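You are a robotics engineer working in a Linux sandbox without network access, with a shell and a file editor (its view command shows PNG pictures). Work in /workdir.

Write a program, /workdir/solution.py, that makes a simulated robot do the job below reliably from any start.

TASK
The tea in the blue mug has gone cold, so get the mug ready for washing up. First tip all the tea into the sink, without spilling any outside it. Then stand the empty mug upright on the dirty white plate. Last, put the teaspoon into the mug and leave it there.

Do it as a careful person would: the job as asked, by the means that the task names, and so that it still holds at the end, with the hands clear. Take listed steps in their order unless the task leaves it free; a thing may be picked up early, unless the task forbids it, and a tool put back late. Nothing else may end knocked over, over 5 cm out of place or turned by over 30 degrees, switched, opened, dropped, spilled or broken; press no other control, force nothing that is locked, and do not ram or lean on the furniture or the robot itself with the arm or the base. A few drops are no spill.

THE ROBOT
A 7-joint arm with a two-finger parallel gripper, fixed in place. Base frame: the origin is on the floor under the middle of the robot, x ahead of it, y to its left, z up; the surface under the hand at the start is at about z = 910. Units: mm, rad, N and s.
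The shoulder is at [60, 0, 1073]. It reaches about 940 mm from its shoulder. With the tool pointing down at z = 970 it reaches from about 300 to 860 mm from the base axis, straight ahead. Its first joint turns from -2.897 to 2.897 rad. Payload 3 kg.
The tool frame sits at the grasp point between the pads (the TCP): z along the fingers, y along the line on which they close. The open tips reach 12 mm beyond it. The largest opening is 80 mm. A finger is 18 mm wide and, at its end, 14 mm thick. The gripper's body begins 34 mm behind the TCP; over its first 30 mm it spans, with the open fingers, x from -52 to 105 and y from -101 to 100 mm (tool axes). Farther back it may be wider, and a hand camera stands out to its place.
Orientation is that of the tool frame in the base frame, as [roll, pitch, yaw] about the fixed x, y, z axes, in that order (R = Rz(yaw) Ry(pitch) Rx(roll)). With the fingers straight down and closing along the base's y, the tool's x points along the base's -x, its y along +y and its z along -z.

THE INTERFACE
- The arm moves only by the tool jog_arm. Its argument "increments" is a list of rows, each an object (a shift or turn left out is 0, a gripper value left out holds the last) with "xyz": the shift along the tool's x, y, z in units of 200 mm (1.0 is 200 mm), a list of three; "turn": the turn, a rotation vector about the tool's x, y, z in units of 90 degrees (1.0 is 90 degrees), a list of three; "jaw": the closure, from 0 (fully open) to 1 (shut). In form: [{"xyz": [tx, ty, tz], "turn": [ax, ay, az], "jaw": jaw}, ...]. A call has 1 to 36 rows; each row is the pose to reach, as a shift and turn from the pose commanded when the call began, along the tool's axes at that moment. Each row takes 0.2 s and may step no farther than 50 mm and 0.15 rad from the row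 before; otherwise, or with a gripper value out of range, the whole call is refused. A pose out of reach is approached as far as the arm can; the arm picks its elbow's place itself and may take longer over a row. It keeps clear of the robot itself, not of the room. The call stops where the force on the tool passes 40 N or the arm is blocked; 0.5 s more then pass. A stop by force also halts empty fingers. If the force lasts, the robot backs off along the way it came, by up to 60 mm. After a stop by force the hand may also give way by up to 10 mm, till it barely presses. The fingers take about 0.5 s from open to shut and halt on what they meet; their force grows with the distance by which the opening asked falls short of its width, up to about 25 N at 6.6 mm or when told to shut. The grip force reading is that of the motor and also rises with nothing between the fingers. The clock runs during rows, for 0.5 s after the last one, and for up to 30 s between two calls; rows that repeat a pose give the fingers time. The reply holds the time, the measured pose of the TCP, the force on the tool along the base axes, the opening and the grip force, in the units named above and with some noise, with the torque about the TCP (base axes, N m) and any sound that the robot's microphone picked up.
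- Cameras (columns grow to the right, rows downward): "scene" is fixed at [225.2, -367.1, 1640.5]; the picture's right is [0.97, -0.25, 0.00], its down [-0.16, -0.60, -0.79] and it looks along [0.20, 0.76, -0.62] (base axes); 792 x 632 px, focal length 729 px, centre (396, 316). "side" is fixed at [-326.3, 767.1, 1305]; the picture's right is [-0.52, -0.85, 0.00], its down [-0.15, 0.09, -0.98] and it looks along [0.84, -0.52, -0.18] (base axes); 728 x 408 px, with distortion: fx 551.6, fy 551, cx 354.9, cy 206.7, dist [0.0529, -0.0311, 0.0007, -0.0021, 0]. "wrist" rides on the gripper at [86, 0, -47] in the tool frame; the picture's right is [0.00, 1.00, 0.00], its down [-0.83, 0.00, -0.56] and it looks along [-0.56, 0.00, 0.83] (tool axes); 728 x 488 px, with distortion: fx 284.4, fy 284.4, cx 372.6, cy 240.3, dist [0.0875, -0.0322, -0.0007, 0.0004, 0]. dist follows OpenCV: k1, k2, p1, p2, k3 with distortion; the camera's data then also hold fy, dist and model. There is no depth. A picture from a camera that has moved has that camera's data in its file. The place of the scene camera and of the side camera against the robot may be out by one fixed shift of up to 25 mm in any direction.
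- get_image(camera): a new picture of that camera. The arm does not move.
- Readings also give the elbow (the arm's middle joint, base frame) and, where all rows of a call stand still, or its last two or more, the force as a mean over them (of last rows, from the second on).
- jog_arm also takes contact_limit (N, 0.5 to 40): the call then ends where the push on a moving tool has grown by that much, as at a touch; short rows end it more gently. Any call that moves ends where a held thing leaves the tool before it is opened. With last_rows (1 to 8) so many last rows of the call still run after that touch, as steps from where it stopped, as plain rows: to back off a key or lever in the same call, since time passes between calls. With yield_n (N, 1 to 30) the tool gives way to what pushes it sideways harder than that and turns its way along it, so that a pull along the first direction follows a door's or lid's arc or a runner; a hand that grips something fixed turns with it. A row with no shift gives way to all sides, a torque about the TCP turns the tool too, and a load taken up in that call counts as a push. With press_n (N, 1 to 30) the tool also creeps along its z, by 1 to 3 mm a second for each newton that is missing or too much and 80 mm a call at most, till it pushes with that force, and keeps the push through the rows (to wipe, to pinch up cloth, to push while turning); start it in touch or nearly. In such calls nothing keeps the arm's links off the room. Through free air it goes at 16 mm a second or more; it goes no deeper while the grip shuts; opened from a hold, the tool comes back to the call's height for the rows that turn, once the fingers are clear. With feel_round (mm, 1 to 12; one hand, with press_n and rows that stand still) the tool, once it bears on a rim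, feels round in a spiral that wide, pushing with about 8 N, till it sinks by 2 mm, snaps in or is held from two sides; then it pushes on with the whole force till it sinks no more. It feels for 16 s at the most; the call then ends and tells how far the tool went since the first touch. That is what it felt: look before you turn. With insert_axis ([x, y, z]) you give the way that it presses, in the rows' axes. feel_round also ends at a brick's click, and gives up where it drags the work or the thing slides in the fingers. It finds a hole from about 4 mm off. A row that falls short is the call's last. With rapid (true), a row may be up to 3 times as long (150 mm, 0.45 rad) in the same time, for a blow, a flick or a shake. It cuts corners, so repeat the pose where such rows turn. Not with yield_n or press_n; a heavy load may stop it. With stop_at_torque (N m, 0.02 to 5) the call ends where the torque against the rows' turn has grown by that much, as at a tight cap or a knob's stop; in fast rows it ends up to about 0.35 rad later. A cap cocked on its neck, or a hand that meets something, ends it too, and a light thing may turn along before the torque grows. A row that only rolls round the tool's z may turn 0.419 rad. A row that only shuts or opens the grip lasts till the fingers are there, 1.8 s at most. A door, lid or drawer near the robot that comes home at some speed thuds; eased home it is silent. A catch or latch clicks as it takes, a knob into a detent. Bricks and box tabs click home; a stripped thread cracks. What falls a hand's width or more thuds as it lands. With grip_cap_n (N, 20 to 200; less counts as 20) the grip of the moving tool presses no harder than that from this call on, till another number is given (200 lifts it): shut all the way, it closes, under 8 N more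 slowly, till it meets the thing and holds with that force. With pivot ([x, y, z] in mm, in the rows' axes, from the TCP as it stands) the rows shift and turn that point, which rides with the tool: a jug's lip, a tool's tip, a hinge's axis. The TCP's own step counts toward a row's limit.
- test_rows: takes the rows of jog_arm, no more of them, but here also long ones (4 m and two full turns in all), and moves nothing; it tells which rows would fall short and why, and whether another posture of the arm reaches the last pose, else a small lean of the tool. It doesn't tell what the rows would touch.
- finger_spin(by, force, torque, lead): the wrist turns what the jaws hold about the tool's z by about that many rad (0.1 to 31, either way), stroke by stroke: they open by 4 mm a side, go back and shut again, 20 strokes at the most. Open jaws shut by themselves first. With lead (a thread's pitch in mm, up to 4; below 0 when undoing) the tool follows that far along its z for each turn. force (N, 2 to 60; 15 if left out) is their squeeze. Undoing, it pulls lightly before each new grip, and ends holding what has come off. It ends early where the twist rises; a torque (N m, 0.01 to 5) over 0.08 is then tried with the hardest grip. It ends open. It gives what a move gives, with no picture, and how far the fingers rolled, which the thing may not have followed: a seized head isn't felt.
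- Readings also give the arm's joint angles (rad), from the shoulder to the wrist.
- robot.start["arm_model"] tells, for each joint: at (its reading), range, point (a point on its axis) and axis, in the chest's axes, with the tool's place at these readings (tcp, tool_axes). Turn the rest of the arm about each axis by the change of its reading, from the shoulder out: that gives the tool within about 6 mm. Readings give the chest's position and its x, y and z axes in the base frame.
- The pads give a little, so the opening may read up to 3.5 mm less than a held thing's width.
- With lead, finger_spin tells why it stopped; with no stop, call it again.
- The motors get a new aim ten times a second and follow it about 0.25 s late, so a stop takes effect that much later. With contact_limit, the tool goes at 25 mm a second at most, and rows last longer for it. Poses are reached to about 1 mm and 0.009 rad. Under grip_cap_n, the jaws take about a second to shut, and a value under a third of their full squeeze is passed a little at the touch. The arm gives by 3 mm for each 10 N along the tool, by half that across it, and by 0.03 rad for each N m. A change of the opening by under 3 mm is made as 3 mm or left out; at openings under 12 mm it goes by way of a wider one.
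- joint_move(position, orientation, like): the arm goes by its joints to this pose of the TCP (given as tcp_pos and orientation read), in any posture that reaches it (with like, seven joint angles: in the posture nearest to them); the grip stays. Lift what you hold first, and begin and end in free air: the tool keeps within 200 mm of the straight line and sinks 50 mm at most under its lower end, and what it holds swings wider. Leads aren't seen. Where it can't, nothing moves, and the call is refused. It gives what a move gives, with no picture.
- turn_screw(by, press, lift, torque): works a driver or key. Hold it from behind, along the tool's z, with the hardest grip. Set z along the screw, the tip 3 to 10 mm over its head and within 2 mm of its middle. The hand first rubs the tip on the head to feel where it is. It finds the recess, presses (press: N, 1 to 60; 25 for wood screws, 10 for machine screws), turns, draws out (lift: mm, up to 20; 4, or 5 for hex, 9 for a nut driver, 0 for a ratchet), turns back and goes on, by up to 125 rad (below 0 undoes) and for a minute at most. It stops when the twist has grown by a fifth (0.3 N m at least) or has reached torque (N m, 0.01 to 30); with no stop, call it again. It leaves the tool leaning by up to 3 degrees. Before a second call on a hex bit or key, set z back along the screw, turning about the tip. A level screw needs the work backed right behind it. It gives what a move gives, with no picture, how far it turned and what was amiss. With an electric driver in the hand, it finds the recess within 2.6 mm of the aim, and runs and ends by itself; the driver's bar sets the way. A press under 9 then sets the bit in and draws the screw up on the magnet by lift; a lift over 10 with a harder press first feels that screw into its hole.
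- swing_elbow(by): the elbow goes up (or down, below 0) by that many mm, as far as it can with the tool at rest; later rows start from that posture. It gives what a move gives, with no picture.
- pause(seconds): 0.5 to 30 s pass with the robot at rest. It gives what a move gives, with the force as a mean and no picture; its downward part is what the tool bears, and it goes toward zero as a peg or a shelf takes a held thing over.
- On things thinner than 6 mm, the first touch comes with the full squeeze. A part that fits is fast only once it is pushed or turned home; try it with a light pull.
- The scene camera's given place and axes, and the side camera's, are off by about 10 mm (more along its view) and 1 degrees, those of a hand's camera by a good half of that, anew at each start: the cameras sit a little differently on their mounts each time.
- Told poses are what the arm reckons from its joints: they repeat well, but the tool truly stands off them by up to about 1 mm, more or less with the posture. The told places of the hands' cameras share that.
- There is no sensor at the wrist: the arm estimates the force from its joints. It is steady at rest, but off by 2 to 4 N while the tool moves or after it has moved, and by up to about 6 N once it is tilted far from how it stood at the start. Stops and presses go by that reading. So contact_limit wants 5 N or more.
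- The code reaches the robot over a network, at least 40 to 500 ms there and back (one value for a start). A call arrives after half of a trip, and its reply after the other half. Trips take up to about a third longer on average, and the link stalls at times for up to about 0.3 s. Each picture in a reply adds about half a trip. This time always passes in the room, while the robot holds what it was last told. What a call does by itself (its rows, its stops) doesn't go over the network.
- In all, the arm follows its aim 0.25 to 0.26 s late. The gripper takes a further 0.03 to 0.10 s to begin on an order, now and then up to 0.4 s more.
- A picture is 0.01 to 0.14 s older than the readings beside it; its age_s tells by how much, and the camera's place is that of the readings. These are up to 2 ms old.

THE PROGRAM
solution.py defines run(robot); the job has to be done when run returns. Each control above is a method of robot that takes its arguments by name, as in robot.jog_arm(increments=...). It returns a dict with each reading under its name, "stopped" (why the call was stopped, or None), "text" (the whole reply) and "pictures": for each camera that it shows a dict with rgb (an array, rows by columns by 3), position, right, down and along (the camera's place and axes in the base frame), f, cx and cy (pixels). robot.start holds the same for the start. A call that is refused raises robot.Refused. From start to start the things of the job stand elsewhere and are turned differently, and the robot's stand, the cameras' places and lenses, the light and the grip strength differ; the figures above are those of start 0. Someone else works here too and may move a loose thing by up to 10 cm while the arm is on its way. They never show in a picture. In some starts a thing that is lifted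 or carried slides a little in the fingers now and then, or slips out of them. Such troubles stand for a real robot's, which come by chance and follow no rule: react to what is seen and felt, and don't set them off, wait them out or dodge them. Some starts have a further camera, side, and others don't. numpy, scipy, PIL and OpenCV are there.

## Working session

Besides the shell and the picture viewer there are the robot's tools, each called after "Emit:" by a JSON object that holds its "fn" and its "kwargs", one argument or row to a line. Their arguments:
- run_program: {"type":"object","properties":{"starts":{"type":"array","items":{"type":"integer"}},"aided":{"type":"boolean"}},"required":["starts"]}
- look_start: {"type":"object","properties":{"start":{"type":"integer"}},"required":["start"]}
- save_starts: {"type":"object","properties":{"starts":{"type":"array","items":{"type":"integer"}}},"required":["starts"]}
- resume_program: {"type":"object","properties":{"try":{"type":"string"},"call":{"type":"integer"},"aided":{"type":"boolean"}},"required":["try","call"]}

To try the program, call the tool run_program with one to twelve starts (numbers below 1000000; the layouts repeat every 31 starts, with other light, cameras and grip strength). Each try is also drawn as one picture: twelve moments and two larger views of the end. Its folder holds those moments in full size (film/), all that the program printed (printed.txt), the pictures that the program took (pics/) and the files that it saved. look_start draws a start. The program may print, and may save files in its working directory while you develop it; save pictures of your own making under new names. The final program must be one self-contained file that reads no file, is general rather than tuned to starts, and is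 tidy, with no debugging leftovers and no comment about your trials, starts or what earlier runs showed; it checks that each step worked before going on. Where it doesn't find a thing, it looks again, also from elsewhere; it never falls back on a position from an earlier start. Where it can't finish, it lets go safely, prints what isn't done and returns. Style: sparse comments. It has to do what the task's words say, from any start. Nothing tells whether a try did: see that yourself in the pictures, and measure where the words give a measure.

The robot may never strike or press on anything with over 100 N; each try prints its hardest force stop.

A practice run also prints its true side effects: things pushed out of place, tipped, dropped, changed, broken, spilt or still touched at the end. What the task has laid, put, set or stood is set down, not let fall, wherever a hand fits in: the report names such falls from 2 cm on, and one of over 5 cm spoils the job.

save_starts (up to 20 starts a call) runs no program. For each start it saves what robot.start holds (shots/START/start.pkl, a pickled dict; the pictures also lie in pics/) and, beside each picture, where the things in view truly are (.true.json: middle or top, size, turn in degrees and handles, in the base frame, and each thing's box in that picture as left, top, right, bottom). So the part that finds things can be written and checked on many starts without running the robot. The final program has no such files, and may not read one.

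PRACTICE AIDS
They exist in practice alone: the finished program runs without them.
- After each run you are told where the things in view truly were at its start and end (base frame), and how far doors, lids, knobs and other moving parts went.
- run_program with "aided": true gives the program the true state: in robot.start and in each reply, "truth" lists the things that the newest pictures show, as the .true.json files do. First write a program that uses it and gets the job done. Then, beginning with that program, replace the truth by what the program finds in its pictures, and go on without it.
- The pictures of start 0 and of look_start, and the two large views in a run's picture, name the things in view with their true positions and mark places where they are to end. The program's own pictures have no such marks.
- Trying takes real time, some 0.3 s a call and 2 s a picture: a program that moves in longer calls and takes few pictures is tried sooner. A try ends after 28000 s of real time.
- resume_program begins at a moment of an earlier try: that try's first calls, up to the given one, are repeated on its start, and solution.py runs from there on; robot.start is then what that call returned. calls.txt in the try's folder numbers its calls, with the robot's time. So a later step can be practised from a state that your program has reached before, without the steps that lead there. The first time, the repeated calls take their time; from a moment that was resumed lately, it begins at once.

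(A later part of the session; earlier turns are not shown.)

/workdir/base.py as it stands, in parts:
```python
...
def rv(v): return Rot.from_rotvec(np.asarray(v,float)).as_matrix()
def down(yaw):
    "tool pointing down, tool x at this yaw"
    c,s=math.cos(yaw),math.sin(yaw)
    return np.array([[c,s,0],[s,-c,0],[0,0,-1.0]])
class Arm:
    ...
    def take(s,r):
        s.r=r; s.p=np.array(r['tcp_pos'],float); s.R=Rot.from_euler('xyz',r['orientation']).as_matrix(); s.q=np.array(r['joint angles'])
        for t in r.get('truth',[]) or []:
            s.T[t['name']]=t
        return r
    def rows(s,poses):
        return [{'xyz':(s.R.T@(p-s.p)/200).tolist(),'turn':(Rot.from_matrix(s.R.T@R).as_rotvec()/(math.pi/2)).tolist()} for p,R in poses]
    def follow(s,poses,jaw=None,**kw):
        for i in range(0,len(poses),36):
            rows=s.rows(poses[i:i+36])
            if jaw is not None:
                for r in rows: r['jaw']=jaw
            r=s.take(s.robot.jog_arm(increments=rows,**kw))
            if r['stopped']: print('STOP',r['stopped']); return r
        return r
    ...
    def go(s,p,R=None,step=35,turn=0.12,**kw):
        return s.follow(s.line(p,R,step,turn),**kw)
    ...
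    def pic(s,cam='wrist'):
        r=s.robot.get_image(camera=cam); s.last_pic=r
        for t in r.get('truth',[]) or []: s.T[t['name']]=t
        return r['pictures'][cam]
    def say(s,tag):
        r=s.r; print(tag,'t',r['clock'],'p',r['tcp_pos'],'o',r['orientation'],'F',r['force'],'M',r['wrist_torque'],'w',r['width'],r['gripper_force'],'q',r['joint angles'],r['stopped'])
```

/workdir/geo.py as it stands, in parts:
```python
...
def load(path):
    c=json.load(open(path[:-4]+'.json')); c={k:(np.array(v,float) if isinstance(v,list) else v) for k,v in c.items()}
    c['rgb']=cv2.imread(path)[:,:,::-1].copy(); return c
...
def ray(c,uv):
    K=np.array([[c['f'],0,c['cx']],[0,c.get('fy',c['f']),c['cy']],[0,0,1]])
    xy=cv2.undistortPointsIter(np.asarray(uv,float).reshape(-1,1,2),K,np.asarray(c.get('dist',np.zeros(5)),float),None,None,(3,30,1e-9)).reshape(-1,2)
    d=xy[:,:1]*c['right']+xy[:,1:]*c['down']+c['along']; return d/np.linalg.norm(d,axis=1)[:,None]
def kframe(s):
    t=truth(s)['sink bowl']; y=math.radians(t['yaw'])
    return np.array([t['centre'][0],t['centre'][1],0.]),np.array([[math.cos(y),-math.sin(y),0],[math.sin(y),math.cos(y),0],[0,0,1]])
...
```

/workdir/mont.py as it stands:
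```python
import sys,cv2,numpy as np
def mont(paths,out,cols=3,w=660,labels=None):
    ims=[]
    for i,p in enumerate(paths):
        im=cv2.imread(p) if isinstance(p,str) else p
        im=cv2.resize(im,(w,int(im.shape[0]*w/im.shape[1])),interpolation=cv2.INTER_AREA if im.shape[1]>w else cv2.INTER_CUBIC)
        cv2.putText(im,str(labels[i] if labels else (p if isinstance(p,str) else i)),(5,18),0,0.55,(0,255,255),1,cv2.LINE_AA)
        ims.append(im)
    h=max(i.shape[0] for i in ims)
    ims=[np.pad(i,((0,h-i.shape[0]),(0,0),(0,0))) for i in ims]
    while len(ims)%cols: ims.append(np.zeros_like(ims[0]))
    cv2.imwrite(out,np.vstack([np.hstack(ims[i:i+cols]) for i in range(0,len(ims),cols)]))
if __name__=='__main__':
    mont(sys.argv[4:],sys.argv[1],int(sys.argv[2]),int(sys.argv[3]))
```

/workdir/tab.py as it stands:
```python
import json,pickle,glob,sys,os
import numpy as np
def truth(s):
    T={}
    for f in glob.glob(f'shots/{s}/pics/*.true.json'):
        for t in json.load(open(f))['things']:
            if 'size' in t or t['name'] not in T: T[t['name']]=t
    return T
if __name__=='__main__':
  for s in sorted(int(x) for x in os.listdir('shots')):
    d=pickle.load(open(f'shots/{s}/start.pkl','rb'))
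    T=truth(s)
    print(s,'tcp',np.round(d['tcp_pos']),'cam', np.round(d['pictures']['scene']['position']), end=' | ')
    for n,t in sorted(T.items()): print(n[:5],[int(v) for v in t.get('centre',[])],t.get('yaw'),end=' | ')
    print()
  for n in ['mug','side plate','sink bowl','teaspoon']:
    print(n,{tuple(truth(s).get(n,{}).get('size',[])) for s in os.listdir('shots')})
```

View /workdir/v/a.png

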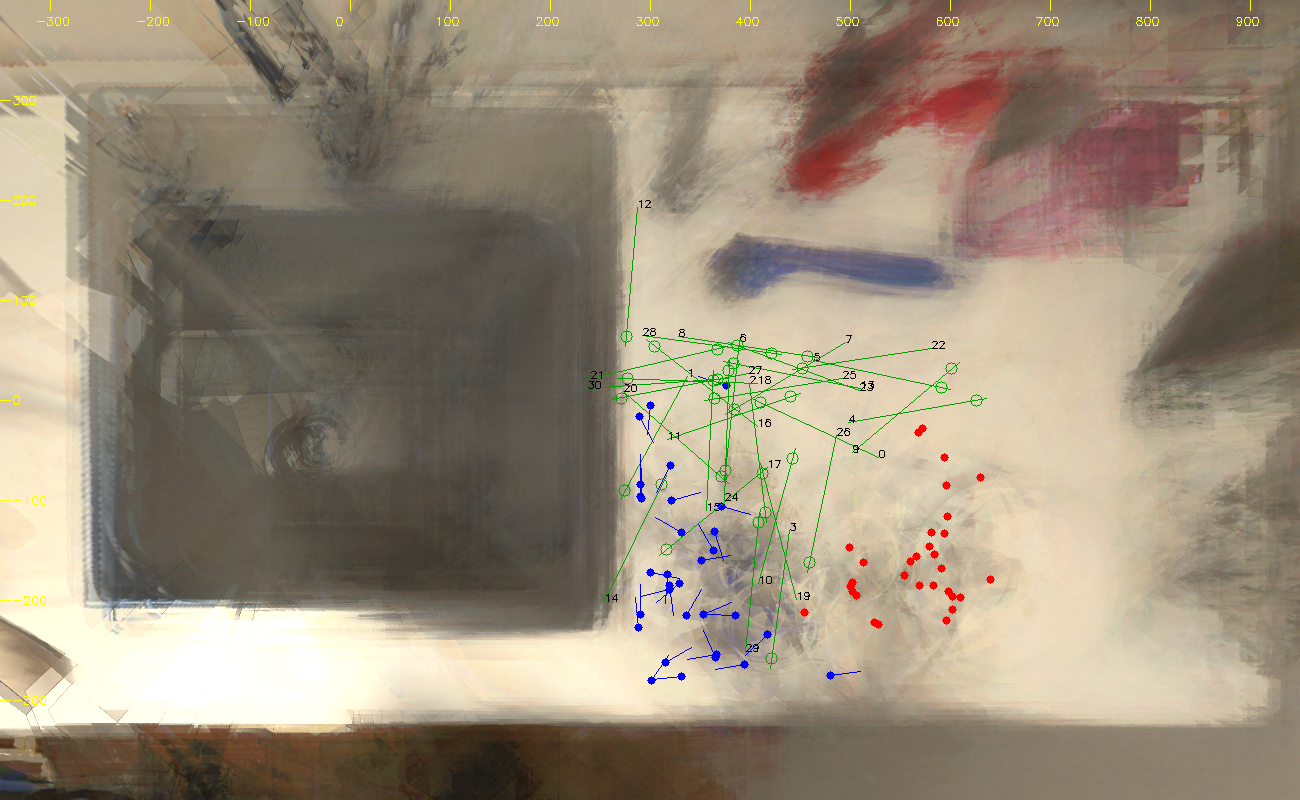

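View /workdir/v/b.png

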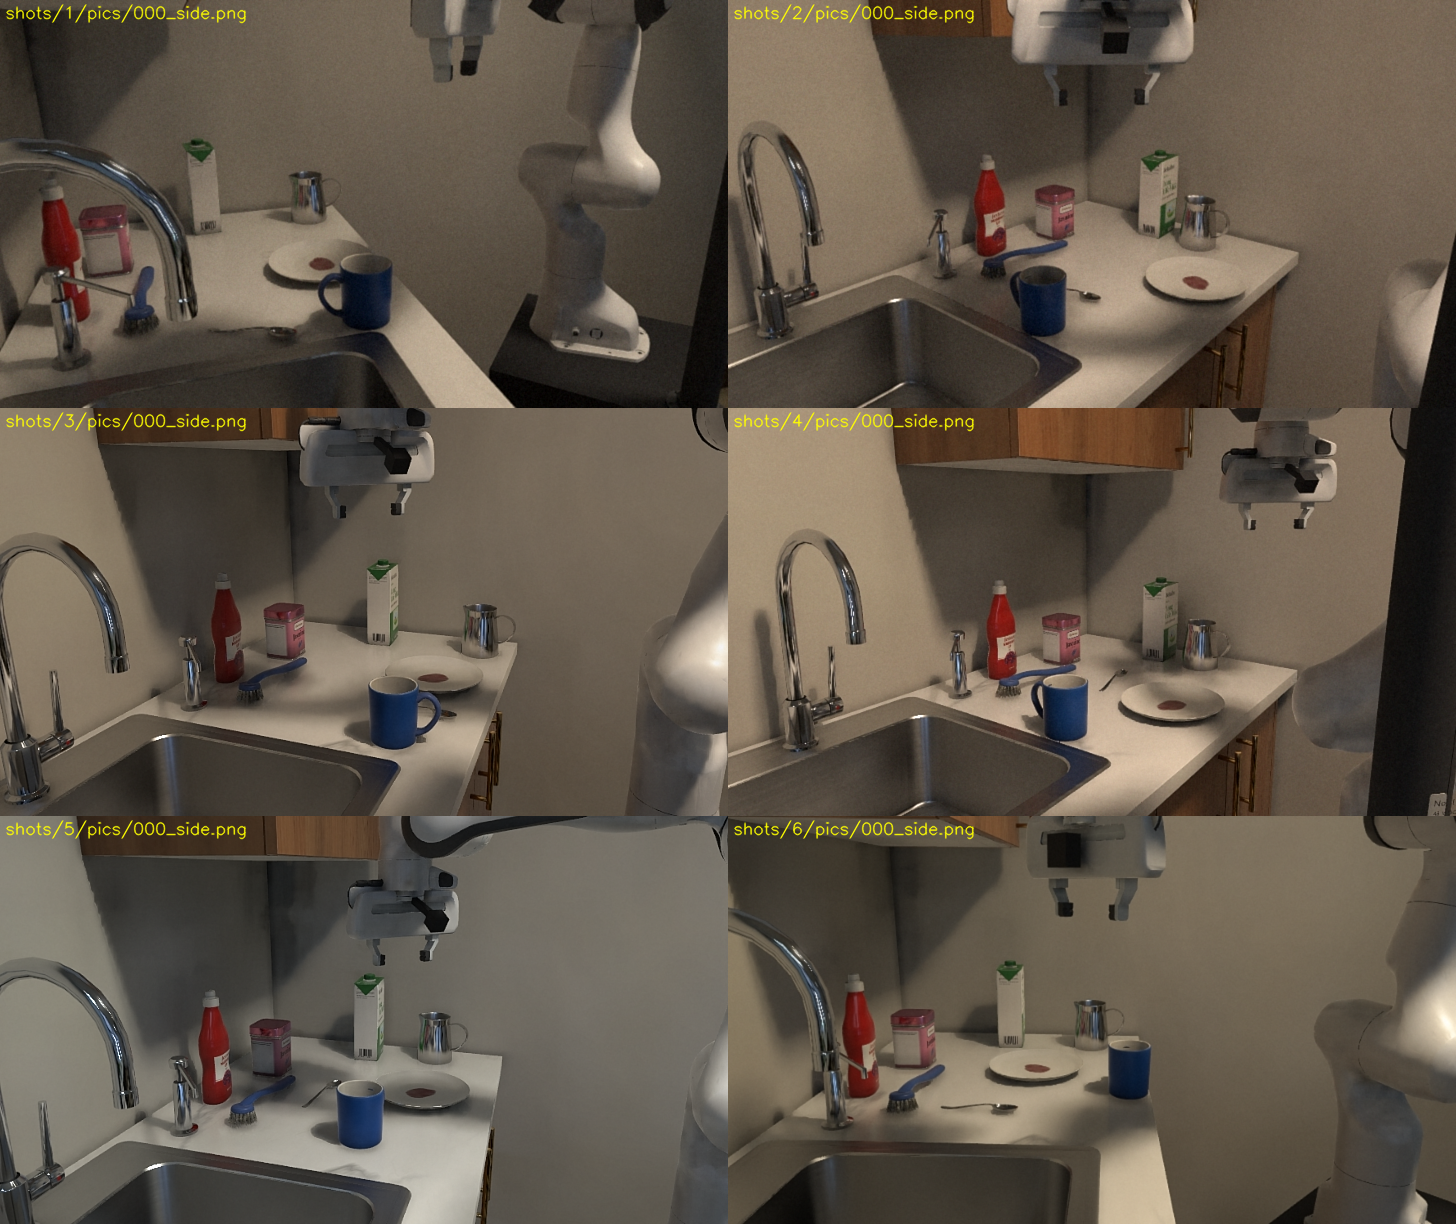

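```bash
cd /workdir && python3 - <<'E'
from geo import *
def tri(obs):
    A=np.zeros((3,3));b=np.zeros(3);L=[]
    for s,cam,uv in obs:
        c=load(f'shots/{s}/pics/000_{cam}.png'); o,K=kframe(s)
        d=ray(c,[uv])[0]@K; p=(c['position']-o)@K
        M=np.eye(3)-np.outer(d,d); A+=M; b+=M@p; L.append((M,p))
    x=np.linalg.solve(A,b); return np.round(x),[round(np.linalg.norm(M@(x-p))) for M,p in L]
print('cab FL',tri([(4,'side',(290,49)),(0,'side',(230,52)),(3,'side',(231,29)),(5,'side',(275,41)),(7,'scene',(int((1112-990)*1.6),int((479-395)*1.6))),(12,'scene',(int((1657-1485)*1.6),int((873-790)*1.6)))]))
print('cab BL',tri([(4,'side',(169,55)),(0,'side',(47,48)),(3,'side',(98,38)),(5,'side',(84,39)),(2,'side',(146,38))]))
print('spout tip',tri([(4,'side',(128,234)),(0,'side',(88,270)),(3,'side',(118,262)),(5,'side',(126,291)),(2,'side',(86,243)),(0,'scene',(282,150)),(1,'side',(184,318))]))
print('spout top',tri([(4,'side',(82,121)),(3,'side',(42,124)),(2,'side',(36,121)),(0,'scene',(320,31))]))
print('tap foot',tri([(4,'side',(76,338)),(3,'side',(27,387)),(2,'side',(46,334)),(0,'scene',(352,210))]))
print('pump foot',tri([(4,'side',(231,285)),(3,'side',(193,297)),(2,'side',(215,274)),(0,'scene',(495,263)),(5,'side',(183,315)),(1,'side',(72,362))]))
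print('pump top',tri([(4,'side',(231,224)),(3,'side',(190,230)),(2,'side',(213,210)),(0,'scene',(502,195)),(5,'side',(180,242)),(1,'side',(60,271))]))
print('pump spout',tri([(0,'scene',(422,210)),(1,'side',(135,298)),(3,'wrist',(int((1389-990)*728/495),int(162*728/495))),(0,'wrist',(617,222))]))
o,K=kframe(0)
for n,p in dict(jug=(677,-58,965),milk=(867,103,1011),brush=(707,424,930),tin=(867,358,966),bottle=(775,506,1022),spoon=(602,324,917)).items(): print(n,np.round((np.array(p)-o)@K))
o,K=kframe(3); print(np.round((np.array([559,595,1037])-o)@K),np.round((np.array([588,595,1048])-o)@K))
for s in range(31):
    o,K=kframe(s); print(s,np.round((np.array([60,0,0])-o)@K)[:2],end='; ')
E
```

```text
cab FL (array([ 277.,   17., 1387.]), [29, 13, 21, 30, 75, 26])
cab BL (array([ 276.,  305., 1385.]), [9, 9, 6, 2, 6])
spout tip (array([  -3.,   37., 1126.]), [12, 7, 11, 7, 8, 11, 3])
spout top (array([  10.,  141., 1281.]), [9, 11, 15, 13])
tap foot (array([ -2., 218., 925.]), [15, 12, 16, 15])
pump foot (array([307., 194., 924.]), [11, 13, 10, 14, 8, 4])
pump top (array([ 311.,  190., 1057.]), [8, 14, 8, 15, 6, 4])
pump spout (array([ 217.,   96., 1049.]), [14, 5, 3, 9])
jug [ 788. -245.  965.]
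milk [ 809.    3. 1011.]
brush [469. 117. 930.]
tin [629. 183. 966.]
bottle [ 459.  223. 1022.]
spoon [465. -28. 917.]
[ 293.  183. 1037.] [ 314.  204. 1048.]
0 [ 311. -641.]; 1 [ 412. -690.]; 2 [ 361. -640.]; 3 [ 361. -590.]; 4 [ 311. -590.]; 5 [ 361. -640.]; 6 [ 276. -640.]; 7 [ 311. -590.]; 8 [ 311. -641.]; 9 [ 411. -590.]; 10 [ 361. -590.]; 11 [ 361. -590.]; 12 [ 412. -590.]; 13 [ 361. -590.]; 14 [ 261. -640.]; 15 [ 412. -690.]; 16 [ 361. -640.]; 17 [ 311. -690.]; 18 [ 361. -640.]; 19 [ 361. -640.]; 20 [ 412. -690.]; 21 [ 361. -640.]; 22 [ 311. -690.]; 23 [ 361. -640.]; 24 [ 361. -640.]; 25 [ 361. -640.]; 26 [ 369. -622.]; 27 [ 412. -690.]; 28 [ 412. -690.]; 29 [ 361. -640.]; 30 [ 311. -641.]; 
```

```bash
cd /workdir && cat > ex2.py <<'E'
def run(robot):
    a=Arm(robot)
    m=a.T['mug']; c=np.array(m['centre']); u=np.array([math.cos(math.radians(m['yaw'])),math.sin(math.radians(m['yaw'])),0])
    c=c-19*u; c[2]=1005
    t=a.T['sink bowl']; y=math.radians(t['yaw']); o=np.array([t['centre'][0],t['centre'][1],0.]); K=rv([0,0,y])
    a.go(c+[0,0,200],down(math.radians(270)))
    R=down(math.radians(380))
    g=c+R[:,1]*37
    a.go(g+[0,0,60],R,jaw=0.55); a.pic()
    a.go(g+[0,0,-12],step=15); a.say('at'); a.pic()
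    a.follow([(a.p,a.R)]*5,jaw=1.0); a.say('shut'); a.pic()
    a.take(robot.pause(seconds=1)); a.say('pause')
    a.go(a.p+[0,0,25],step=8); a.say('lift')
    a.take(robot.pause(seconds=1)); a.say('pause'); a.pic(); print(a.T['mug'])
    yaw=y+math.radians(90+15)
    R=down(yaw)
    tgt=o+K@[110,-40,1040]
    a.go(tgt,R,step=20,turn=0.08); a.say('over'); a.pic(); print(a.T['mug'])
    def tilt(d0,d1,rate):
        n=max(1,int(abs(d1-d0)/rate))
        return [(tgt+[0,0,30*d/110],R@rv([0,math.radians(d),0])) for d in np.linspace(d0,d1,n+1)[1:]]
    print(robot.test_rows(increments=a.rows(tilt(0,110,10)))['text'])
    d0=0
    for d in (30,50,65,80,90,100,110):
        r=a.follow(tilt(d0,d,2.5)); d0=d; a.say(d); a.pic(); print(a.T['mug'], [k for k in r if k not in robot.start])
        if d in (65,110): a.pic('scene'); a.pic('side')
    a.follow(tilt(110,0,6)); a.take(robot.pause(seconds=1)); a.say('pause'); a.pic(); print(a.T['mug'])
    pl=np.array(a.T['side plate']['centre'])
    R=down(math.radians(380)); g=pl+R[:,1]*37; g[2]=1035
    a.go(g,R,step=25); a.say('overplate')
    g[2]=990
    a.go(g,step=5,contact_limit=6); a.say('down'); print(a.r['text']); print(a.T['mug'])
    a.follow([(a.p,a.R)]*5,jaw=0.6)
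    a.go(a.p+[0,0,80]); a.pic(); print(a.T['mug'])
E
cat base.py ex2.py > solution.py
```

```text
(no output)
```

Emit:
{"fn": "run_program", "kwargs": {
  "starts": [0],
  "aided": true
}}

```text
start 0: the program crashed; ended at 39 s after 25 calls; force stops 0; side effects: tea mug tipped; tea mug is still touched; picture: runs/005_start0/film.png
truly, at the start (base frame, mm): mug middle [370.0, 218.0, 957.0], turned 144.0 degrees; sink bowl middle [293.0, 673.0, 752.0], turned -45.0 degrees; side plate middle [564.0, 139.0, 920.0], turned 45.0 degrees; teaspoon middle [602.0, 324.0, 917.0], turned 110.0 degrees
truly, at the end (base frame, mm): mug middle [312.0, 612.0, 1028.0], turned 172.0 degrees; sink bowl middle [293.0, 673.0, 752.0], turned -45.0 degrees; side plate middle [564.0, 139.0, 920.0], turned 45.0 degrees; teaspoon middle [602.0, 324.0, 917.0], turned 110.0 degrees; tap spout middle [403.0, 783.0, 1182.0], turned to 0.0 degrees (shut 0.0, open 60.0); tap lever middle [500.0, 796.0, 982.0], turned to 0.0 degrees (shut 0.0, open 40.0); soap pump middle [630.0, 595.0, 1037.0], slid to -0.0 (shut 0.0, open 13.0); dish brush middle [707.0, 424.0, 930.0], turned 135.0 degrees; plug middle [331.0, 956.0, 926.0], turned -45.0 degrees; washing-up liquid middle [775.0, 506.0, 1022.0], turned -35.0 degrees
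truly, parts that move: tap spout turns from 0 (shut) to 60 (open) degrees: 0 at the start, 0 to 0 on the way, 0 at the end; tap lever turns from 0 (shut) to 40 (open) degrees: 0 at the start, 0 to 0 on the way, 0 at the end; soap pump slides from 0 (shut) to 13 (open) mm: -0 at the start, -0 to -0 on the way, -0 at the end
short by 2.0 mm and 0.175 rad; another posture of the arm reaches the last pose)
30 t 31.9 p [342.3, 566.5, 1047.3] o [-3.14, -0.518, 1.049] F [2.4, -0.1, -5.7] M [-0.18, -0.01, 0.25] w 5.2 25.2 q [1.689, 0.119, -0.579, 2.204, 0.082, 0.323, -3.131] None
{'name': 'mug', 'centre': [303.0, 601.0, 1011.0], 'size': [116.0, 78.0, 95.0], 'yaw': 179.0, 'tilt': 30, 'foot_top_z': [937.0, 1084.0], 'handles': [[250.0, 598.0, 1002.0]]} ["joints allow a turn about the tool's z of"]
50 t 34.5 p [342.5, 567.1, 1053.4] o [3.141, -0.876, 1.047] F [2.8, 2.0, -5.7] M [-0.42, 0.29, 0.14] w 5.5 25.5 q [1.581, 0.143, -0.445, 2.368, 0.14, -0.23, -3.171] None
{'name': 'mug', 'centre': [309.0, 605.0, 1016.0], 'size': [116.0, 78.0, 95.0], 'yaw': 178.0, 'tilt': 41, 'foot_top_z': [936.0, 1097.0], 'handles': [[258.0, 602.0, 998.0]]} ["joints allow a turn about the tool's z of"]
65 t 36.6 p [343.2, 566.9, 1059.2] o [-3.138, -1.101, 1.046] F [1.5, 1.4, -7.8] M [-0.32, -0.35, -0.16] w 5.2 25.0 q [1.651, 0.239, -0.555, 2.41, -0.005, -0.571, -2.997] None
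{'name': 'mug', 'centre': [313.0, 612.0, 1027.0], 'size': [116.0, 78.0, 95.0], 'yaw': 172.0, 'tilt': 53, 'foot_top_z': [945.0, 1110.0], 'handles': [[264.0, 613.0, 1004.0]]} ["joints allow a turn about the tool's z of"]
80 t 38.4 p [342.6, 567.6, 1060.1] o [-3.138, -1.101, 1.046] F [0.5, 2.2, -7.0] M [-0.27, -0.3, -0.22] w 5.2 24.9 q [1.651, 0.237, -0.553, 2.409, -0.003, -0.569, -2.998] None
{'name': 'mug', 'centre': [312.0, 612.0, 1028.0], 'size': [116.0, 78.0, 95.0], 'yaw': 172.0, 'tilt': 53, 'foot_top_z': [945.0, 1110.0], 'handles': [[264.0, 613.0, 1005.0]]} ['out of reach, approached as far as the arm can', "joints allow a turn about the tool's z of"]
Traceback (most recent call last):
  File "solution.py", line 69, in run
    r=a.follow(tilt(d0,d,2.5)); d0=d; a.say(d); a.pic(); print(a.T['mug'], [k for k in r if k not in robot.start])
  File "solution.py", line 24, in follow
    r=s.take(s.robot.jog_arm(increments=rows,**kw))
             ~~~~~~~~~~~~~~~^^^^^^^^^^^^^^^^^^^^^^
Refused: row 1 steps farther than a row can; nothing moved
```

```bash
cd /workdir && head -12 runs/005_start0/printed.txt | cut -c1-700; python3 mont.py v/a.png 3 600 $(ls runs/005_start0/pics/*wrist.png | tail -8 | head -7) $(ls runs/005_start0/pics/*scene.png | tail -1)  $(ls runs/005_start0/pics/*side.png | tail -1)
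```

```text
at t 13.3 p [398.0, 172.1, 992.8] o [3.138, 0.004, 0.344] F [0.9, -0.1, -0.6] M [-0.12, 0.15, 0.22] w 35.9 0.1 q [1.201, -0.534, -0.745, 2.69, -0.452, 0.918, -2.667] None
shut t 15.5 p [397.9, 172.0, 993.6] o [-3.137, 0.002, 0.344] F [1.1, 0.9, 1.0] M [0.01, 0.33, 0.11] w 5.2 25.4 q [1.201, -0.539, -0.747, 2.69, -0.449, 0.916, -2.672] None
pause t 17.5 p [397.9, 172.0, 993.6] o [-3.137, 0.002, 0.344] F [1.0, 1.0, 1.5] M [0.02, 0.34, 0.1] w 5.2 25.2 q [1.201, -0.539, -0.749, 2.69, -0.449, 0.916, -2.672] None
lift t 19.2 p [398.2, 172.7, 1018.0] o [3.137, 0.004, 0.344] F [0.8, 0.8, -6.0] M [-0.1, 0.15, 0.04] w 5.2 24.9 q [1.19, -0.578, -0.707, 2.653, -0.44, 1.0, -2.665] None
pause t 20.9 p [397.9, 172.6, 1018.2] o [3.14, -0.002, 0.344] F [-0.2, -0.2, -5.3] M [-0.05, -0.02, 0.18] w 5.2 25.6 q [1.189, -0.583, -0.705, 2.656, -0.443, 0.997, -2.663] None
{'name': 'mug', 'centre': [372.0, 218.0, 981.0], 'size': [116.0, 78.0, 95.0], 'yaw': 143.0, 'tilt': 2, 'foot_top_z': [932.0, 1031.0], 'handles': [[330.0, 250.0, 988.0]]}
over t 28.3 p [342.2, 567.2, 1040.5] o [-3.142, 0.002, 1.045] F [-0.1, -1.2, -5.9] M [0.14, -0.18, 0.06] w 5.2 24.7 q [1.627, 0.332, -0.581, 1.768, 0.202, 1.103, -3.208] None
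{'name': 'mug', 'centre': [293.0, 585.0, 1003.0], 'size': [116.0, 78.0, 95.0], 'yaw': -177.0, 'tilt': 1, 'foot_top_z': [954.0, 1052.0], 'handles': [[240.0, 582.0, 1010.0]]}
would fall short: row 9, 10, 11 (row 9: joint 5 at its end (1 is at the shoulder); short by 2.0 mm and 0.175 rad; another posture of the arm reaches the last pose)
30 t 31.9 p [342.3, 566.5, 1047.3] o [-3.14, -0.518, 1.049] F [2.4, -0.1, -5.7] M [-0.18, -0.01, 0.25] w 5.2 25.2 q [1.689, 0.119, -0.579, 2.204, 0.082, 0.323, -3.131] None
{'name': 'mug', 'centre': [303.0, 601.0, 1011.0], 'size': [116.0, 78.0, 95.0], 'yaw': 179.0, 'tilt': 30, 'foot_top_z': [937.0, 1084.0], 'handles': [[250.0, 598.0, 1002.0]]} ["joints allow a turn about the tool's z of"]
50 t 34.5 p [342.5, 567.1, 1053.4] o [3.141, -0.876, 1.047] F [2.8, 2.0, -5.7] M [-0.42, 0.29, 0.14] w 5.5 25.5 q [1.581, 0.143, -0.445, 2.368, 0.14, -0.23, -3.171] None
```

View /workdir/v/a.png

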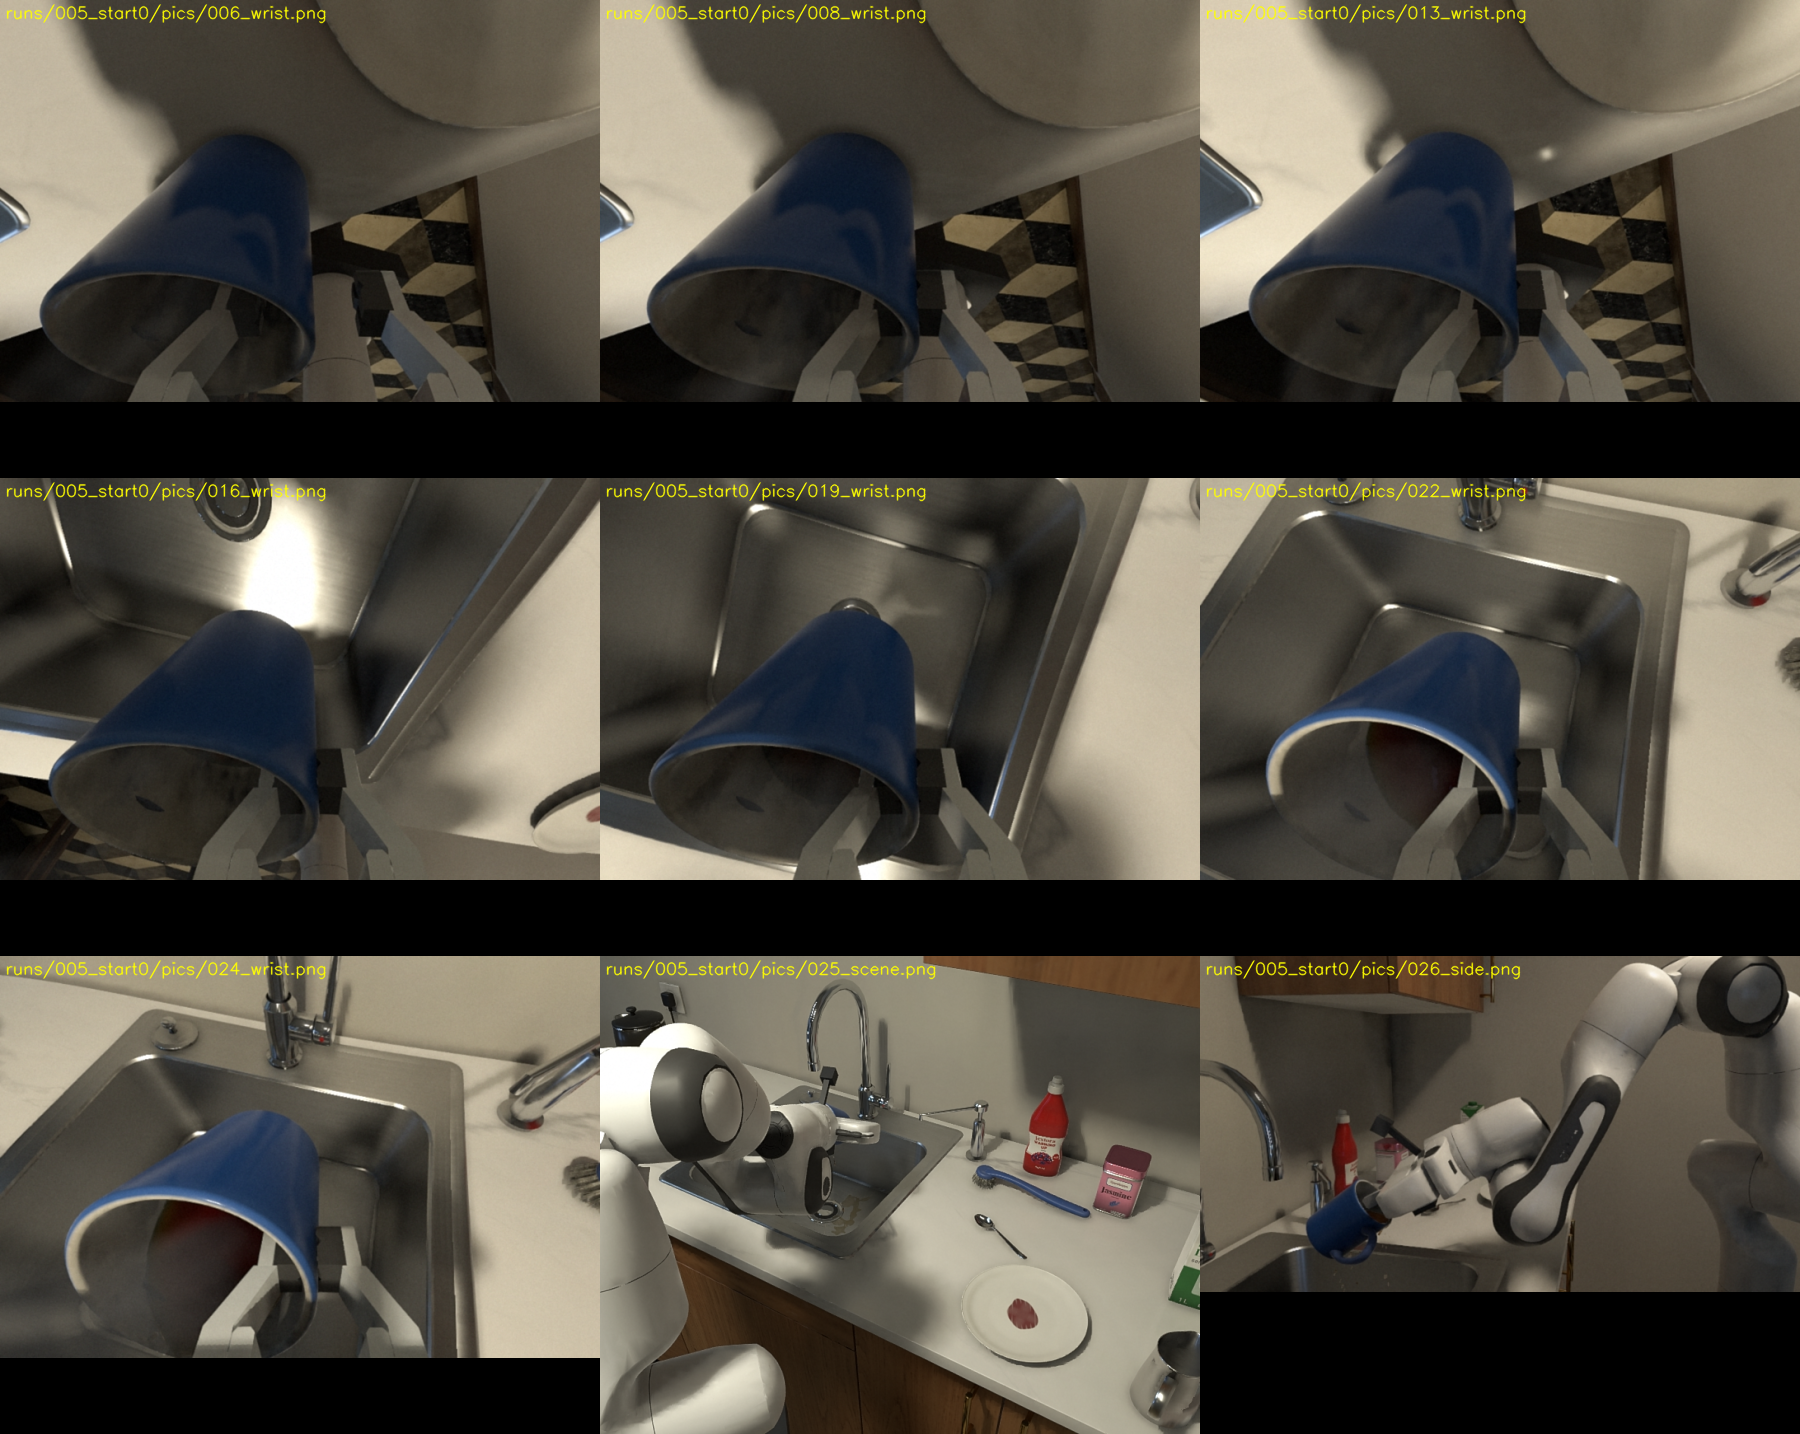

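```bash
cd /workdir && cat > kin.py <<'E'
import numpy as np, math
from scipy.spatial.transform import Rotation as Rot
def skew(a): return np.array([[0,-a[2],a[1]],[a[2],0,-a[0]],[-a[1],a[0],0]])
def rv(v): return Rot.from_rotvec(np.asarray(v,float)).as_matrix()
def logR(R): return Rot.from_matrix(R).as_rotvec()
def down(yaw):
    c,s=math.cos(yaw),math.sin(yaw)
    return np.array([[c,s,0],[s,-c,0],[0,0,-1.0]])
class Chain:
    def __init__(s,start):
        m=start['arm_model']; c=np.array(start['chest position'])
        s.q0=np.array(m['at']); s.lo,s.hi=np.array(m['range']).T
        s.pt=np.array(m['point'])+c; s.ax=np.array(m['axis']); s.ax/=np.linalg.norm(s.ax,axis=1)[:,None]
        s.tcp=np.array(m['tcp'])+c; s.R0=Rot.from_matrix(np.array(m['tool_axes']).T).as_matrix()
        s.K=np.array([skew(a) for a in s.ax]); s.K2=s.K@s.K
    def fk(s,q):
        d=q-s.q0; Rs=np.eye(3)+np.sin(d)[:,None,None]*s.K+(1-np.cos(d))[:,None,None]*s.K2
        R=np.eye(3); t=np.zeros(3); P=np.empty((7,3)); A=np.empty((7,3))
        for i in range(7):
            P[i]=R@s.pt[i]+t; A[i]=R@s.ax[i]; R=R@Rs[i]; t=P[i]-R@s.pt[i]
        return R@s.tcp+t,R@s.R0,P,A
    def ik(s,q,p,R,it=12):
        q=q.copy()
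        for _ in range(it):
            p1,R1,P,A=s.fk(q)
            e=np.r_[(p-p1)/300,logR(R@R1.T)]
            if np.abs(e).max()<1e-3: return q,True
            J=np.vstack([np.cross(A,p1-P).T/300,A.T])
            free=np.ones(7,bool)
            for _ in range(3):
                Jf=J*free; dq=Jf.T@np.linalg.solve(Jf@Jf.T+1e-3*np.eye(6),e)
                bad=free&(((q>=s.hi)&(dq>0))|((q<=s.lo)&(dq<0)))
                if not bad.any(): break
                free&=~bad
            q=np.clip(q+dq*min(1,0.3/np.abs(dq).max()),s.lo,s.hi)
        return q,False
    def line(s,q,p,R,step=40,turn=0.15):
        p0,R0,_,_=s.fk(q); w=logR(R0.T@R); n=max(1,math.ceil(np.linalg.norm(p-p0)/step),math.ceil(np.linalg.norm(w)/turn)); out=[]
        for u in np.arange(1,n+1)/n:
            q,ok=s.ik(q,p0+(p-p0)*u,R0@rv(w*u)); out.append(q)
            if not ok: return out,False
        return out,True
E
python3 - <<'E'
from kin import *
import pickle,re,time
from geo import kframe
np.set_printoptions(precision=2,suppress=True,linewidth=160)
st=pickle.load(open('shots/0/start.pkl','rb')); ch=Chain(st)
q=ch.q0
seq=[((385,207,1205),[math.pi,0,math.radians(270)],None)]
for l in open('runs/005_start0/printed.txt'):
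    m=re.search(r' p (\[.*?\]) o (\[.*?\]) .* q (\[.*?\])',l)
    if m: seq.append([eval(x) for x in m.groups()])
for p,o,qq in seq:
    R=Rot.from_euler('xyz',o).as_matrix()
    qs,ok=ch.line(q,np.array(p,float),R); q=qs[-1]
    print(ok,q,np.array(qq) if qq else '', (ch.fk(np.array(qq))[0]-p) if qq else '')
# pour options
for s in (14,15,4,12):
    st=pickle.load(open(f'shots/{s}/start.pkl','rb')); ch=Chain(st); o,K=kframe(s); ky=math.atan2(K[1,0],K[0,0])
    print('start',s)
    for dh in (135,160,180,205,0,25):
      line=''
      for sg in (1,-1):
        for al in (40,90,-40):
            d=math.radians(dh)+ky; l=np.array([-math.sin(math.radians(al)),sg*math.cos(math.radians(al))])
            psi=d+math.pi-math.atan2(-l[1],l[0])
            lip=o+K@[70,-70,1010]; R0=down(psi); lt=np.array([39*l[0],sg*37+39*l[1],-14])
            p=lip-R0@lt
            az=math.atan2(p[1],p[0]-60); rel=(psi-az-math.radians(45))%(2*math.pi)+math.radians(45)
            q=np.array([az,0.2,0,1.9,0,1.05,np.clip(math.pi-rel,-3.5,2)])
            q,ok=ch.ik(q,p,R0,60); mm=np.minimum(q-ch.lo,ch.hi-q).min(); th=0
            while ok and th<115:
                th+=5; R=rv(np.cross([0,0,-1],[math.cos(d),math.sin(d),0])*math.radians(th))@R0
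                q,ok=ch.ik(q,lip-R@lt,R); mm=min(mm,np.minimum(q-ch.lo,ch.hi-q).min())
            line+=f' | s{sg:+d} a{al:3d} q7 {math.degrees(math.pi-rel):5.0f} th{th:4d} m{mm:.2f}'
      print(f'{dh:4d}',line)
E
```

```text
True [ 0.83 -0.56 -0.2   2.26 -0.11  1.43 -0.9 ]  
True [ 1.18 -0.52 -0.72  2.69 -0.43  0.91 -2.68] [ 1.2  -0.53 -0.74  2.69 -0.45  0.92 -2.67] [-0.48  0.01 -0.34]
True [ 1.18 -0.53 -0.72  2.69 -0.43  0.91 -2.69] [ 1.2  -0.54 -0.75  2.69 -0.45  0.92 -2.67] [0.02 0.46 0.19]
True [ 1.18 -0.53 -0.72  2.69 -0.43  0.91 -2.69] [ 1.2  -0.54 -0.75  2.69 -0.45  0.92 -2.67] [ 0.24 -0.09 -0.07]
True [ 1.17 -0.57 -0.69  2.65 -0.42  0.99 -2.68] [ 1.19 -0.58 -0.71  2.65 -0.44  1.   -2.67] [ 0.13 -0.17  0.02]
True [ 1.17 -0.57 -0.69  2.66 -0.43  0.99 -2.68] [ 1.19 -0.58 -0.7   2.66 -0.44  1.   -2.66] [0.01 0.4  0.54]
True [ 1.62  0.33 -0.58  1.77  0.2   1.1  -3.21] [ 1.63  0.33 -0.58  1.77  0.2   1.1  -3.21] [ 0.07 -0.24 -0.05]
True [ 1.72  0.12 -0.61  2.2   0.09  0.32 -3.14] [ 1.69  0.12 -0.58  2.2   0.08  0.32 -3.13] [-0.05 -0.44 -0.47]
True [ 1.62  0.14 -0.49  2.37  0.11 -0.23 -3.14] [ 1.58  0.14 -0.45  2.37  0.14 -0.23 -3.17] [-0.06  0.03 -0.06]
True [ 1.52  0.22 -0.4   2.41  0.05 -0.57 -3.07] [ 1.65  0.24 -0.56  2.41 -0.01 -0.57 -3.  ] [-0.07  0.01  0.31]
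True [ 1.52  0.22 -0.4   2.41  0.05 -0.57 -3.07] [ 1.65  0.24 -0.55  2.41 -0.   -0.57 -3.  ] [-0.14 -0.03  0.43]
start 14
 135  | s+1 a 40 q7  -152 th  80 m0.00 | s+1 a 90 q7  -202 th  75 m0.00 | s+1 a-40 q7   -76 th 115 m0.00 | s-1 a 40 q7   104 th 115 m0.26 | s-1 a 90 q7  -208 th  85 m0.00 | s-1 a-40 q7    28 th 115 m0.31
 160  | s+1 a 40 q7  -175 th  95 m0.00 | s+1 a 90 q7   134 th 115 m0.00 | s+1 a-40 q7   -98 th 115 m0.16 | s-1 a 40 q7    82 th 115 m0.65 | s-1 a 90 q7   129 th 115 m0.00 | s-1 a-40 q7     5 th 115 m0.69
 180  | s+1 a 40 q7  -195 th  95 m0.00 | s+1 a 90 q7   113 th 115 m0.10 | s+1 a-40 q7  -116 th 115 m0.34 | s-1 a 40 q7    64 th 115 m0.97 | s-1 a 90 q7   111 th 115 m0.14 | s-1 a-40 q7   -15 th 115 m0.92
 205  | s+1 a 40 q7  -220 th  85 m0.00 | s+1 a 90 q7    87 th 115 m0.56 | s+1 a-40 q7  -140 th 115 m0.56 | s-1 a 40 q7    40 th 115 m0.91 | s-1 a 90 q7    87 th 115 m0.55 | s-1 a-40 q7   -40 th 115 m0.93
   0  | s+1 a 40 q7   -28 th 115 m0.77 | s+1 a 90 q7   -76 th 115 m0.69 | s+1 a-40 q7    53 th 115 m0.64 | s-1 a 40 q7  -127 th 115 m0.80 | s-1 a 90 q7   -74 th 115 m0.82 | s-1 a-40 q7  -208 th 115 m0.02
  25  | s+1 a 40 q7   -52 th 115 m1.05 | s+1 a 90 q7  -100 th 115 m0.96 | s+1 a-40 q7    27 th 115 m0.56 | s-1 a 40 q7  -153 th 115 m0.97 | s-1 a 90 q7  -101 th 115 m0.94 | s-1 a-40 q7   128 th  80 m0.00
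start 15
 135  | s+1 a 40 q7  -143 th  75 m0.00 | s+1 a 90 q7  -193 th  75 m0.00 | s+1 a-40 q7   -66 th  85 m0.00 | s-1 a 40 q7   114 th  85 m0.00 | s-1 a 90 q7  -198 th  80 m0.00 | s-1 a-40 q7    37 th  75 m0.00
 160  | s+1 a 40 q7  -166 th 100 m0.00 | s+1 a 90 q7  -217 th  95 m0.00 | s+1 a-40 q7   -89 th 115 m0.00 | s-1 a 40 q7    91 th 115 m0.49 | s-1 a 90 q7  -221 th  80 m0.00 | s-1 a-40 q7    14 th 115 m0.81
 180  | s+1 a 40 q7  -186 th  95 m0.00 | s+1 a 90 q7   123 th 115 m0.00 | s+1 a-40 q7  -108 th 115 m0.34 | s-1 a 40 q7    72 th 115 m0.81 | s-1 a 90 q7   120 th 115 m0.00 | s-1 a-40 q7    -6 th 115 m1.06
 205  | s+1 a 40 q7  -210 th  90 m0.00 | s+1 a 90 q7    97 th 115 m0.38 | s+1 a-40 q7  -131 th 115 m0.62 | s-1 a 40 q7    49 th 115 m0.62 | s-1 a 90 q7    97 th 115 m0.39 | s-1 a-40 q7   -30 th 115 m0.83
   0  | s+1 a 40 q7   -17 th  55 m0.42 | s+1 a 90 q7   -65 th  45 m0.42 | s+1 a-40 q7    65 th  75 m0.28 | s-1 a 40 q7  -115 th  75 m0.28 | s-1 a 90 q7   -63 th  80 m0.31 | s-1 a-40 q7  -197 th  55 m0.19
  25  | s+1 a 40 q7   -42 th 115 m0.49 | s+1 a 90 q7   -89 th 115 m0.37 | s+1 a-40 q7    38 th 115 m0.72 | s-1 a 40 q7  -142 th 115 m0.72 | s-1 a 90 q7   -89 th 115 m0.73 | s-1 a-40 q7  -222 th 115 m0.00
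start 4
 135  | s+1 a 40 q7  -146 th  70 m0.00 | s+1 a 90 q7  -195 th  65 m0.00 | s+1 a-40 q7   -70 th  95 m0.00 | s-1 a 40 q7   110 th 115 m0.16 | s-1 a 90 q7  -202 th  75 m0.00 | s-1 a-40 q7    34 th 115 m0.16
 160  | s+1 a 40 q7  -169 th 100 m0.00 | s+1 a 90 q7  -220 th  95 m0.00 | s+1 a-40 q7   -92 th 115 m0.10 | s-1 a 40 q7    88 th 115 m0.55 | s-1 a 90 q7  -225 th  80 m0.00 | s-1 a-40 q7    11 th 115 m0.54
 180  | s+1 a 40 q7  -188 th  95 m0.00 | s+1 a 90 q7   120 th 115 m0.00 | s+1 a-40 q7  -110 th 115 m0.26 | s-1 a 40 q7    70 th 115 m0.86 | s-1 a 90 q7   117 th 115 m0.04 | s-1 a-40 q7    -8 th 115 m0.75
 205  | s+1 a 40 q7  -213 th  90 m0.00 | s+1 a 90 q7    94 th 115 m0.44 | s+1 a-40 q7  -134 th 115 m0.47 | s-1 a 40 q7    46 th 115 m1.04 | s-1 a 90 q7    94 th 115 m0.44 | s-1 a-40 q7   -33 th 115 m0.89
   0  | s+1 a 40 q7   -22 th 115 m0.77 | s+1 a 90 q7   -70 th 115 m0.73 | s+1 a-40 q7    59 th 115 m0.55 | s-1 a 40 q7  -121 th 115 m0.68 | s-1 a 90 q7   -67 th 115 m0.70 | s-1 a-40 q7  -202 th 115 m0.12
  25  | s+1 a 40 q7   -47 th 115 m1.04 | s+1 a 90 q7   -94 th 115 m0.98 | s+1 a-40 q7    33 th 115 m0.56 | s-1 a 40 q7  -147 th 115 m0.89 | s-1 a 90 q7   -94 th 115 m0.83 | s-1 a-40 q7   133 th  75 m0.00
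start 12
 135  | s+1 a 40 q7  -139 th  70 m0.00 | s+1 a 90 q7  -188 th  65 m0.00 | s+1 a-40 q7   -62 th  70 m0.00 | s-1 a 40 q7   118 th  70 m0.00 | s-1 a 90 q7  -194 th  70 m0.00 | s-1 a-40 q7    41 th  70 m0.00
 160  | s+1 a 40 q7  -162 th 115 m0.00 | s+1 a 90 q7  -212 th  95 m0.00 | s+1 a-40 q7   -85 th 115 m0.00 | s-1 a 40 q7    95 th 115 m0.42 | s-1 a 90 q7  -217 th  95 m0.00 | s-1 a-40 q7    18 th 115 m0.54
 180  | s+1 a 40 q7  -180 th  95 m0.00 | s+1 a 90 q7   128 th 115 m0.00 | s+1 a-40 q7  -103 th 115 m0.21 | s-1 a 40 q7    77 th 115 m0.73 | s-1 a 90 q7   124 th 115 m0.00 | s-1 a-40 q7    -0 th 115 m0.81
 205  | s+1 a 40 q7  -205 th  90 m0.00 | s+1 a 90 q7   103 th 115 m0.29 | s+1 a-40 q7  -126 th 115 m0.47 | s-1 a 40 q7    54 th 115 m1.00 | s-1 a 90 q7   101 th 115 m0.31 | s-1 a-40 q7   -25 th 115 m1.08
   0  | s+1 a 40 q7   -13 th 115 m0.36 | s+1 a 90 q7   -61 th 115 m0.25 | s+1 a-40 q7    69 th 115 m0.56 | s-1 a 40 q7  -111 th 115 m0.60 | s-1 a 90 q7   -58 th 115 m0.63 | s-1 a-40 q7  -193 th 110 m0.00
  25  | s+1 a 40 q7   -38 th 115 m0.82 | s+1 a 90 q7   -86 th 115 m0.73 | s+1 a-40 q7    42 th 115 m0.69 | s-1 a 40 q7  -138 th 115 m0.95 | s-1 a 90 q7   -85 th 115 m0.96 | s-1 a-40 q7  -218 th 115 m0.00
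```

```bash
cd /workdir && cat > ex3.py <<'E'
def run(robot):
    a=Arm(robot); D=math.radians
    m=a.T['mug']; c=np.array(m['centre']); u=np.array([math.cos(D(m['yaw'])),math.sin(D(m['yaw'])),0])
    c=c-19*u; c[2]=1005
    t=a.T['sink bowl']; y=D(t['yaw']); o=np.array([t['centre'][0],t['centre'][1],0.]); K=rv([0,0,y])
    R=down(D(170))
    g=c+R[:,1]*37
    a.go(g+[0,0,60],R,jaw=0.55)
    a.go(g+[0,0,-16],step=15)
    a.follow([(a.p,a.R)]*5,jaw=1.0); a.say('shut')
    a.go(a.p+[0,0,25],step=8); a.say('lift'); a.pic(); print(a.T['mug'])
    al=D(35); l=np.array([-math.sin(al),-math.cos(al)]); d=y+D(185)
    R0=down(d+math.pi-math.atan2(-l[1],l[0])); lt=np.array([39*l[0],-37+39*l[1],-16])
    def pose(th):
        R=rv(np.cross([0,0,-1],[math.cos(d),math.sin(d),0])*D(th))@R0
        return o+K@[50,-60,1030-40*math.sin(D(min(th,90)))]-R@lt,R
    a.go(*pose(0),step=25,turn=0.08); a.say('over')
    def tilt(d0,d1,rate):
        n=max(1,int(abs(d1-d0)/rate))
        return [pose(d) for d in np.linspace(d0,d1,n+1)[1:]]
    print(robot.test_rows(increments=a.rows(tilt(0,110,10)))['text'])
    d0=0
    for d1 in (45,65,80,90,100,108):
        r=a.follow(tilt(d0,d1,2.0)); d0=d1; a.say(d1); a.pic(); print(a.T['mug']['tilt'])
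        if d1 in (65,80,90,108): a.pic('side')
    a.take(robot.pause(seconds=3)); a.pic(); a.pic('scene')
    a.follow(tilt(108,0,6)); a.take(robot.pause(seconds=1)); a.say('pause'); a.pic(); print(a.T['mug'])
    pl=np.array(a.T['side plate']['centre'])
    R=down(D(170)); g=pl+R[:,1]*37; g[2]=1035
    a.go(g,R,step=25); a.say('overplate'); a.pic()
    g[2]=990
    a.go(g,step=5,contact_limit=6); a.say('down'); print(a.r['text']); a.pic(); print(a.T['mug'])
    a.follow([(a.p,a.R)]*5,jaw=0.6)
    a.go(a.p+[0,0,60]); a.go(pl+[50,0,150],down(math.pi)@rv([0,0.4,0])); a.pic(); print(a.T['mug'])
    sp=a.T['teaspoon']; u=np.array([math.cos(D(sp['yaw'])),math.sin(D(sp['yaw'])),0]); s=np.array(sp['centre'])
    R=down(D(sp['yaw']))@rv([0,D(30),0]); g=s-40*u; g[2]=922
    a.go(g+[0,0,140],R,jaw=0.6); a.go(g+[0,0,50]); a.pic()
    a.go(g+[0,0,-10],step=5,contact_limit=6); a.say('touch'); a.pic()
    a.go(a.p+[0,0,2]); a.say('up')
    a.follow([(a.p,a.R)]*5,jaw=1.0); a.say('shut'); a.pic(); zg=a.p[2]
    a.go(a.p+[0,0,40],step=10); a.say('lift'); a.pic(); print(a.T['teaspoon'])
    tip=a.R.T@(u*110+[0,0,917-zg])
    m=a.T['mug']; c=np.array(m['centre'])-19*np.array([math.cos(D(m['yaw'])),math.sin(D(m['yaw'])),0])
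    R=down(D(200))@rv([0,D(-40),0])
    a.go(a.p+[0,-40,100])
    c[2]=1030; a.go(c-R@tip,R); a.say('above'); a.pic(); a.pic('side'); print(a.T['teaspoon'])
    c[2]=935; c+=down(D(200))[:,0]*18; a.go(c-R@tip,R,step=10,contact_limit=6); a.say('in'); a.pic(); a.pic('side'); print(a.T['teaspoon'])
    a.follow([(a.p,a.R)]*5,jaw=0.7); a.pic(); print(a.T['teaspoon'])
    a.go(a.p-a.R[:,2]*70,step=15); a.pic(); print(a.T['teaspoon'])
E
cat base.py ex3.py > solution.py
```

```text
(no output)
```

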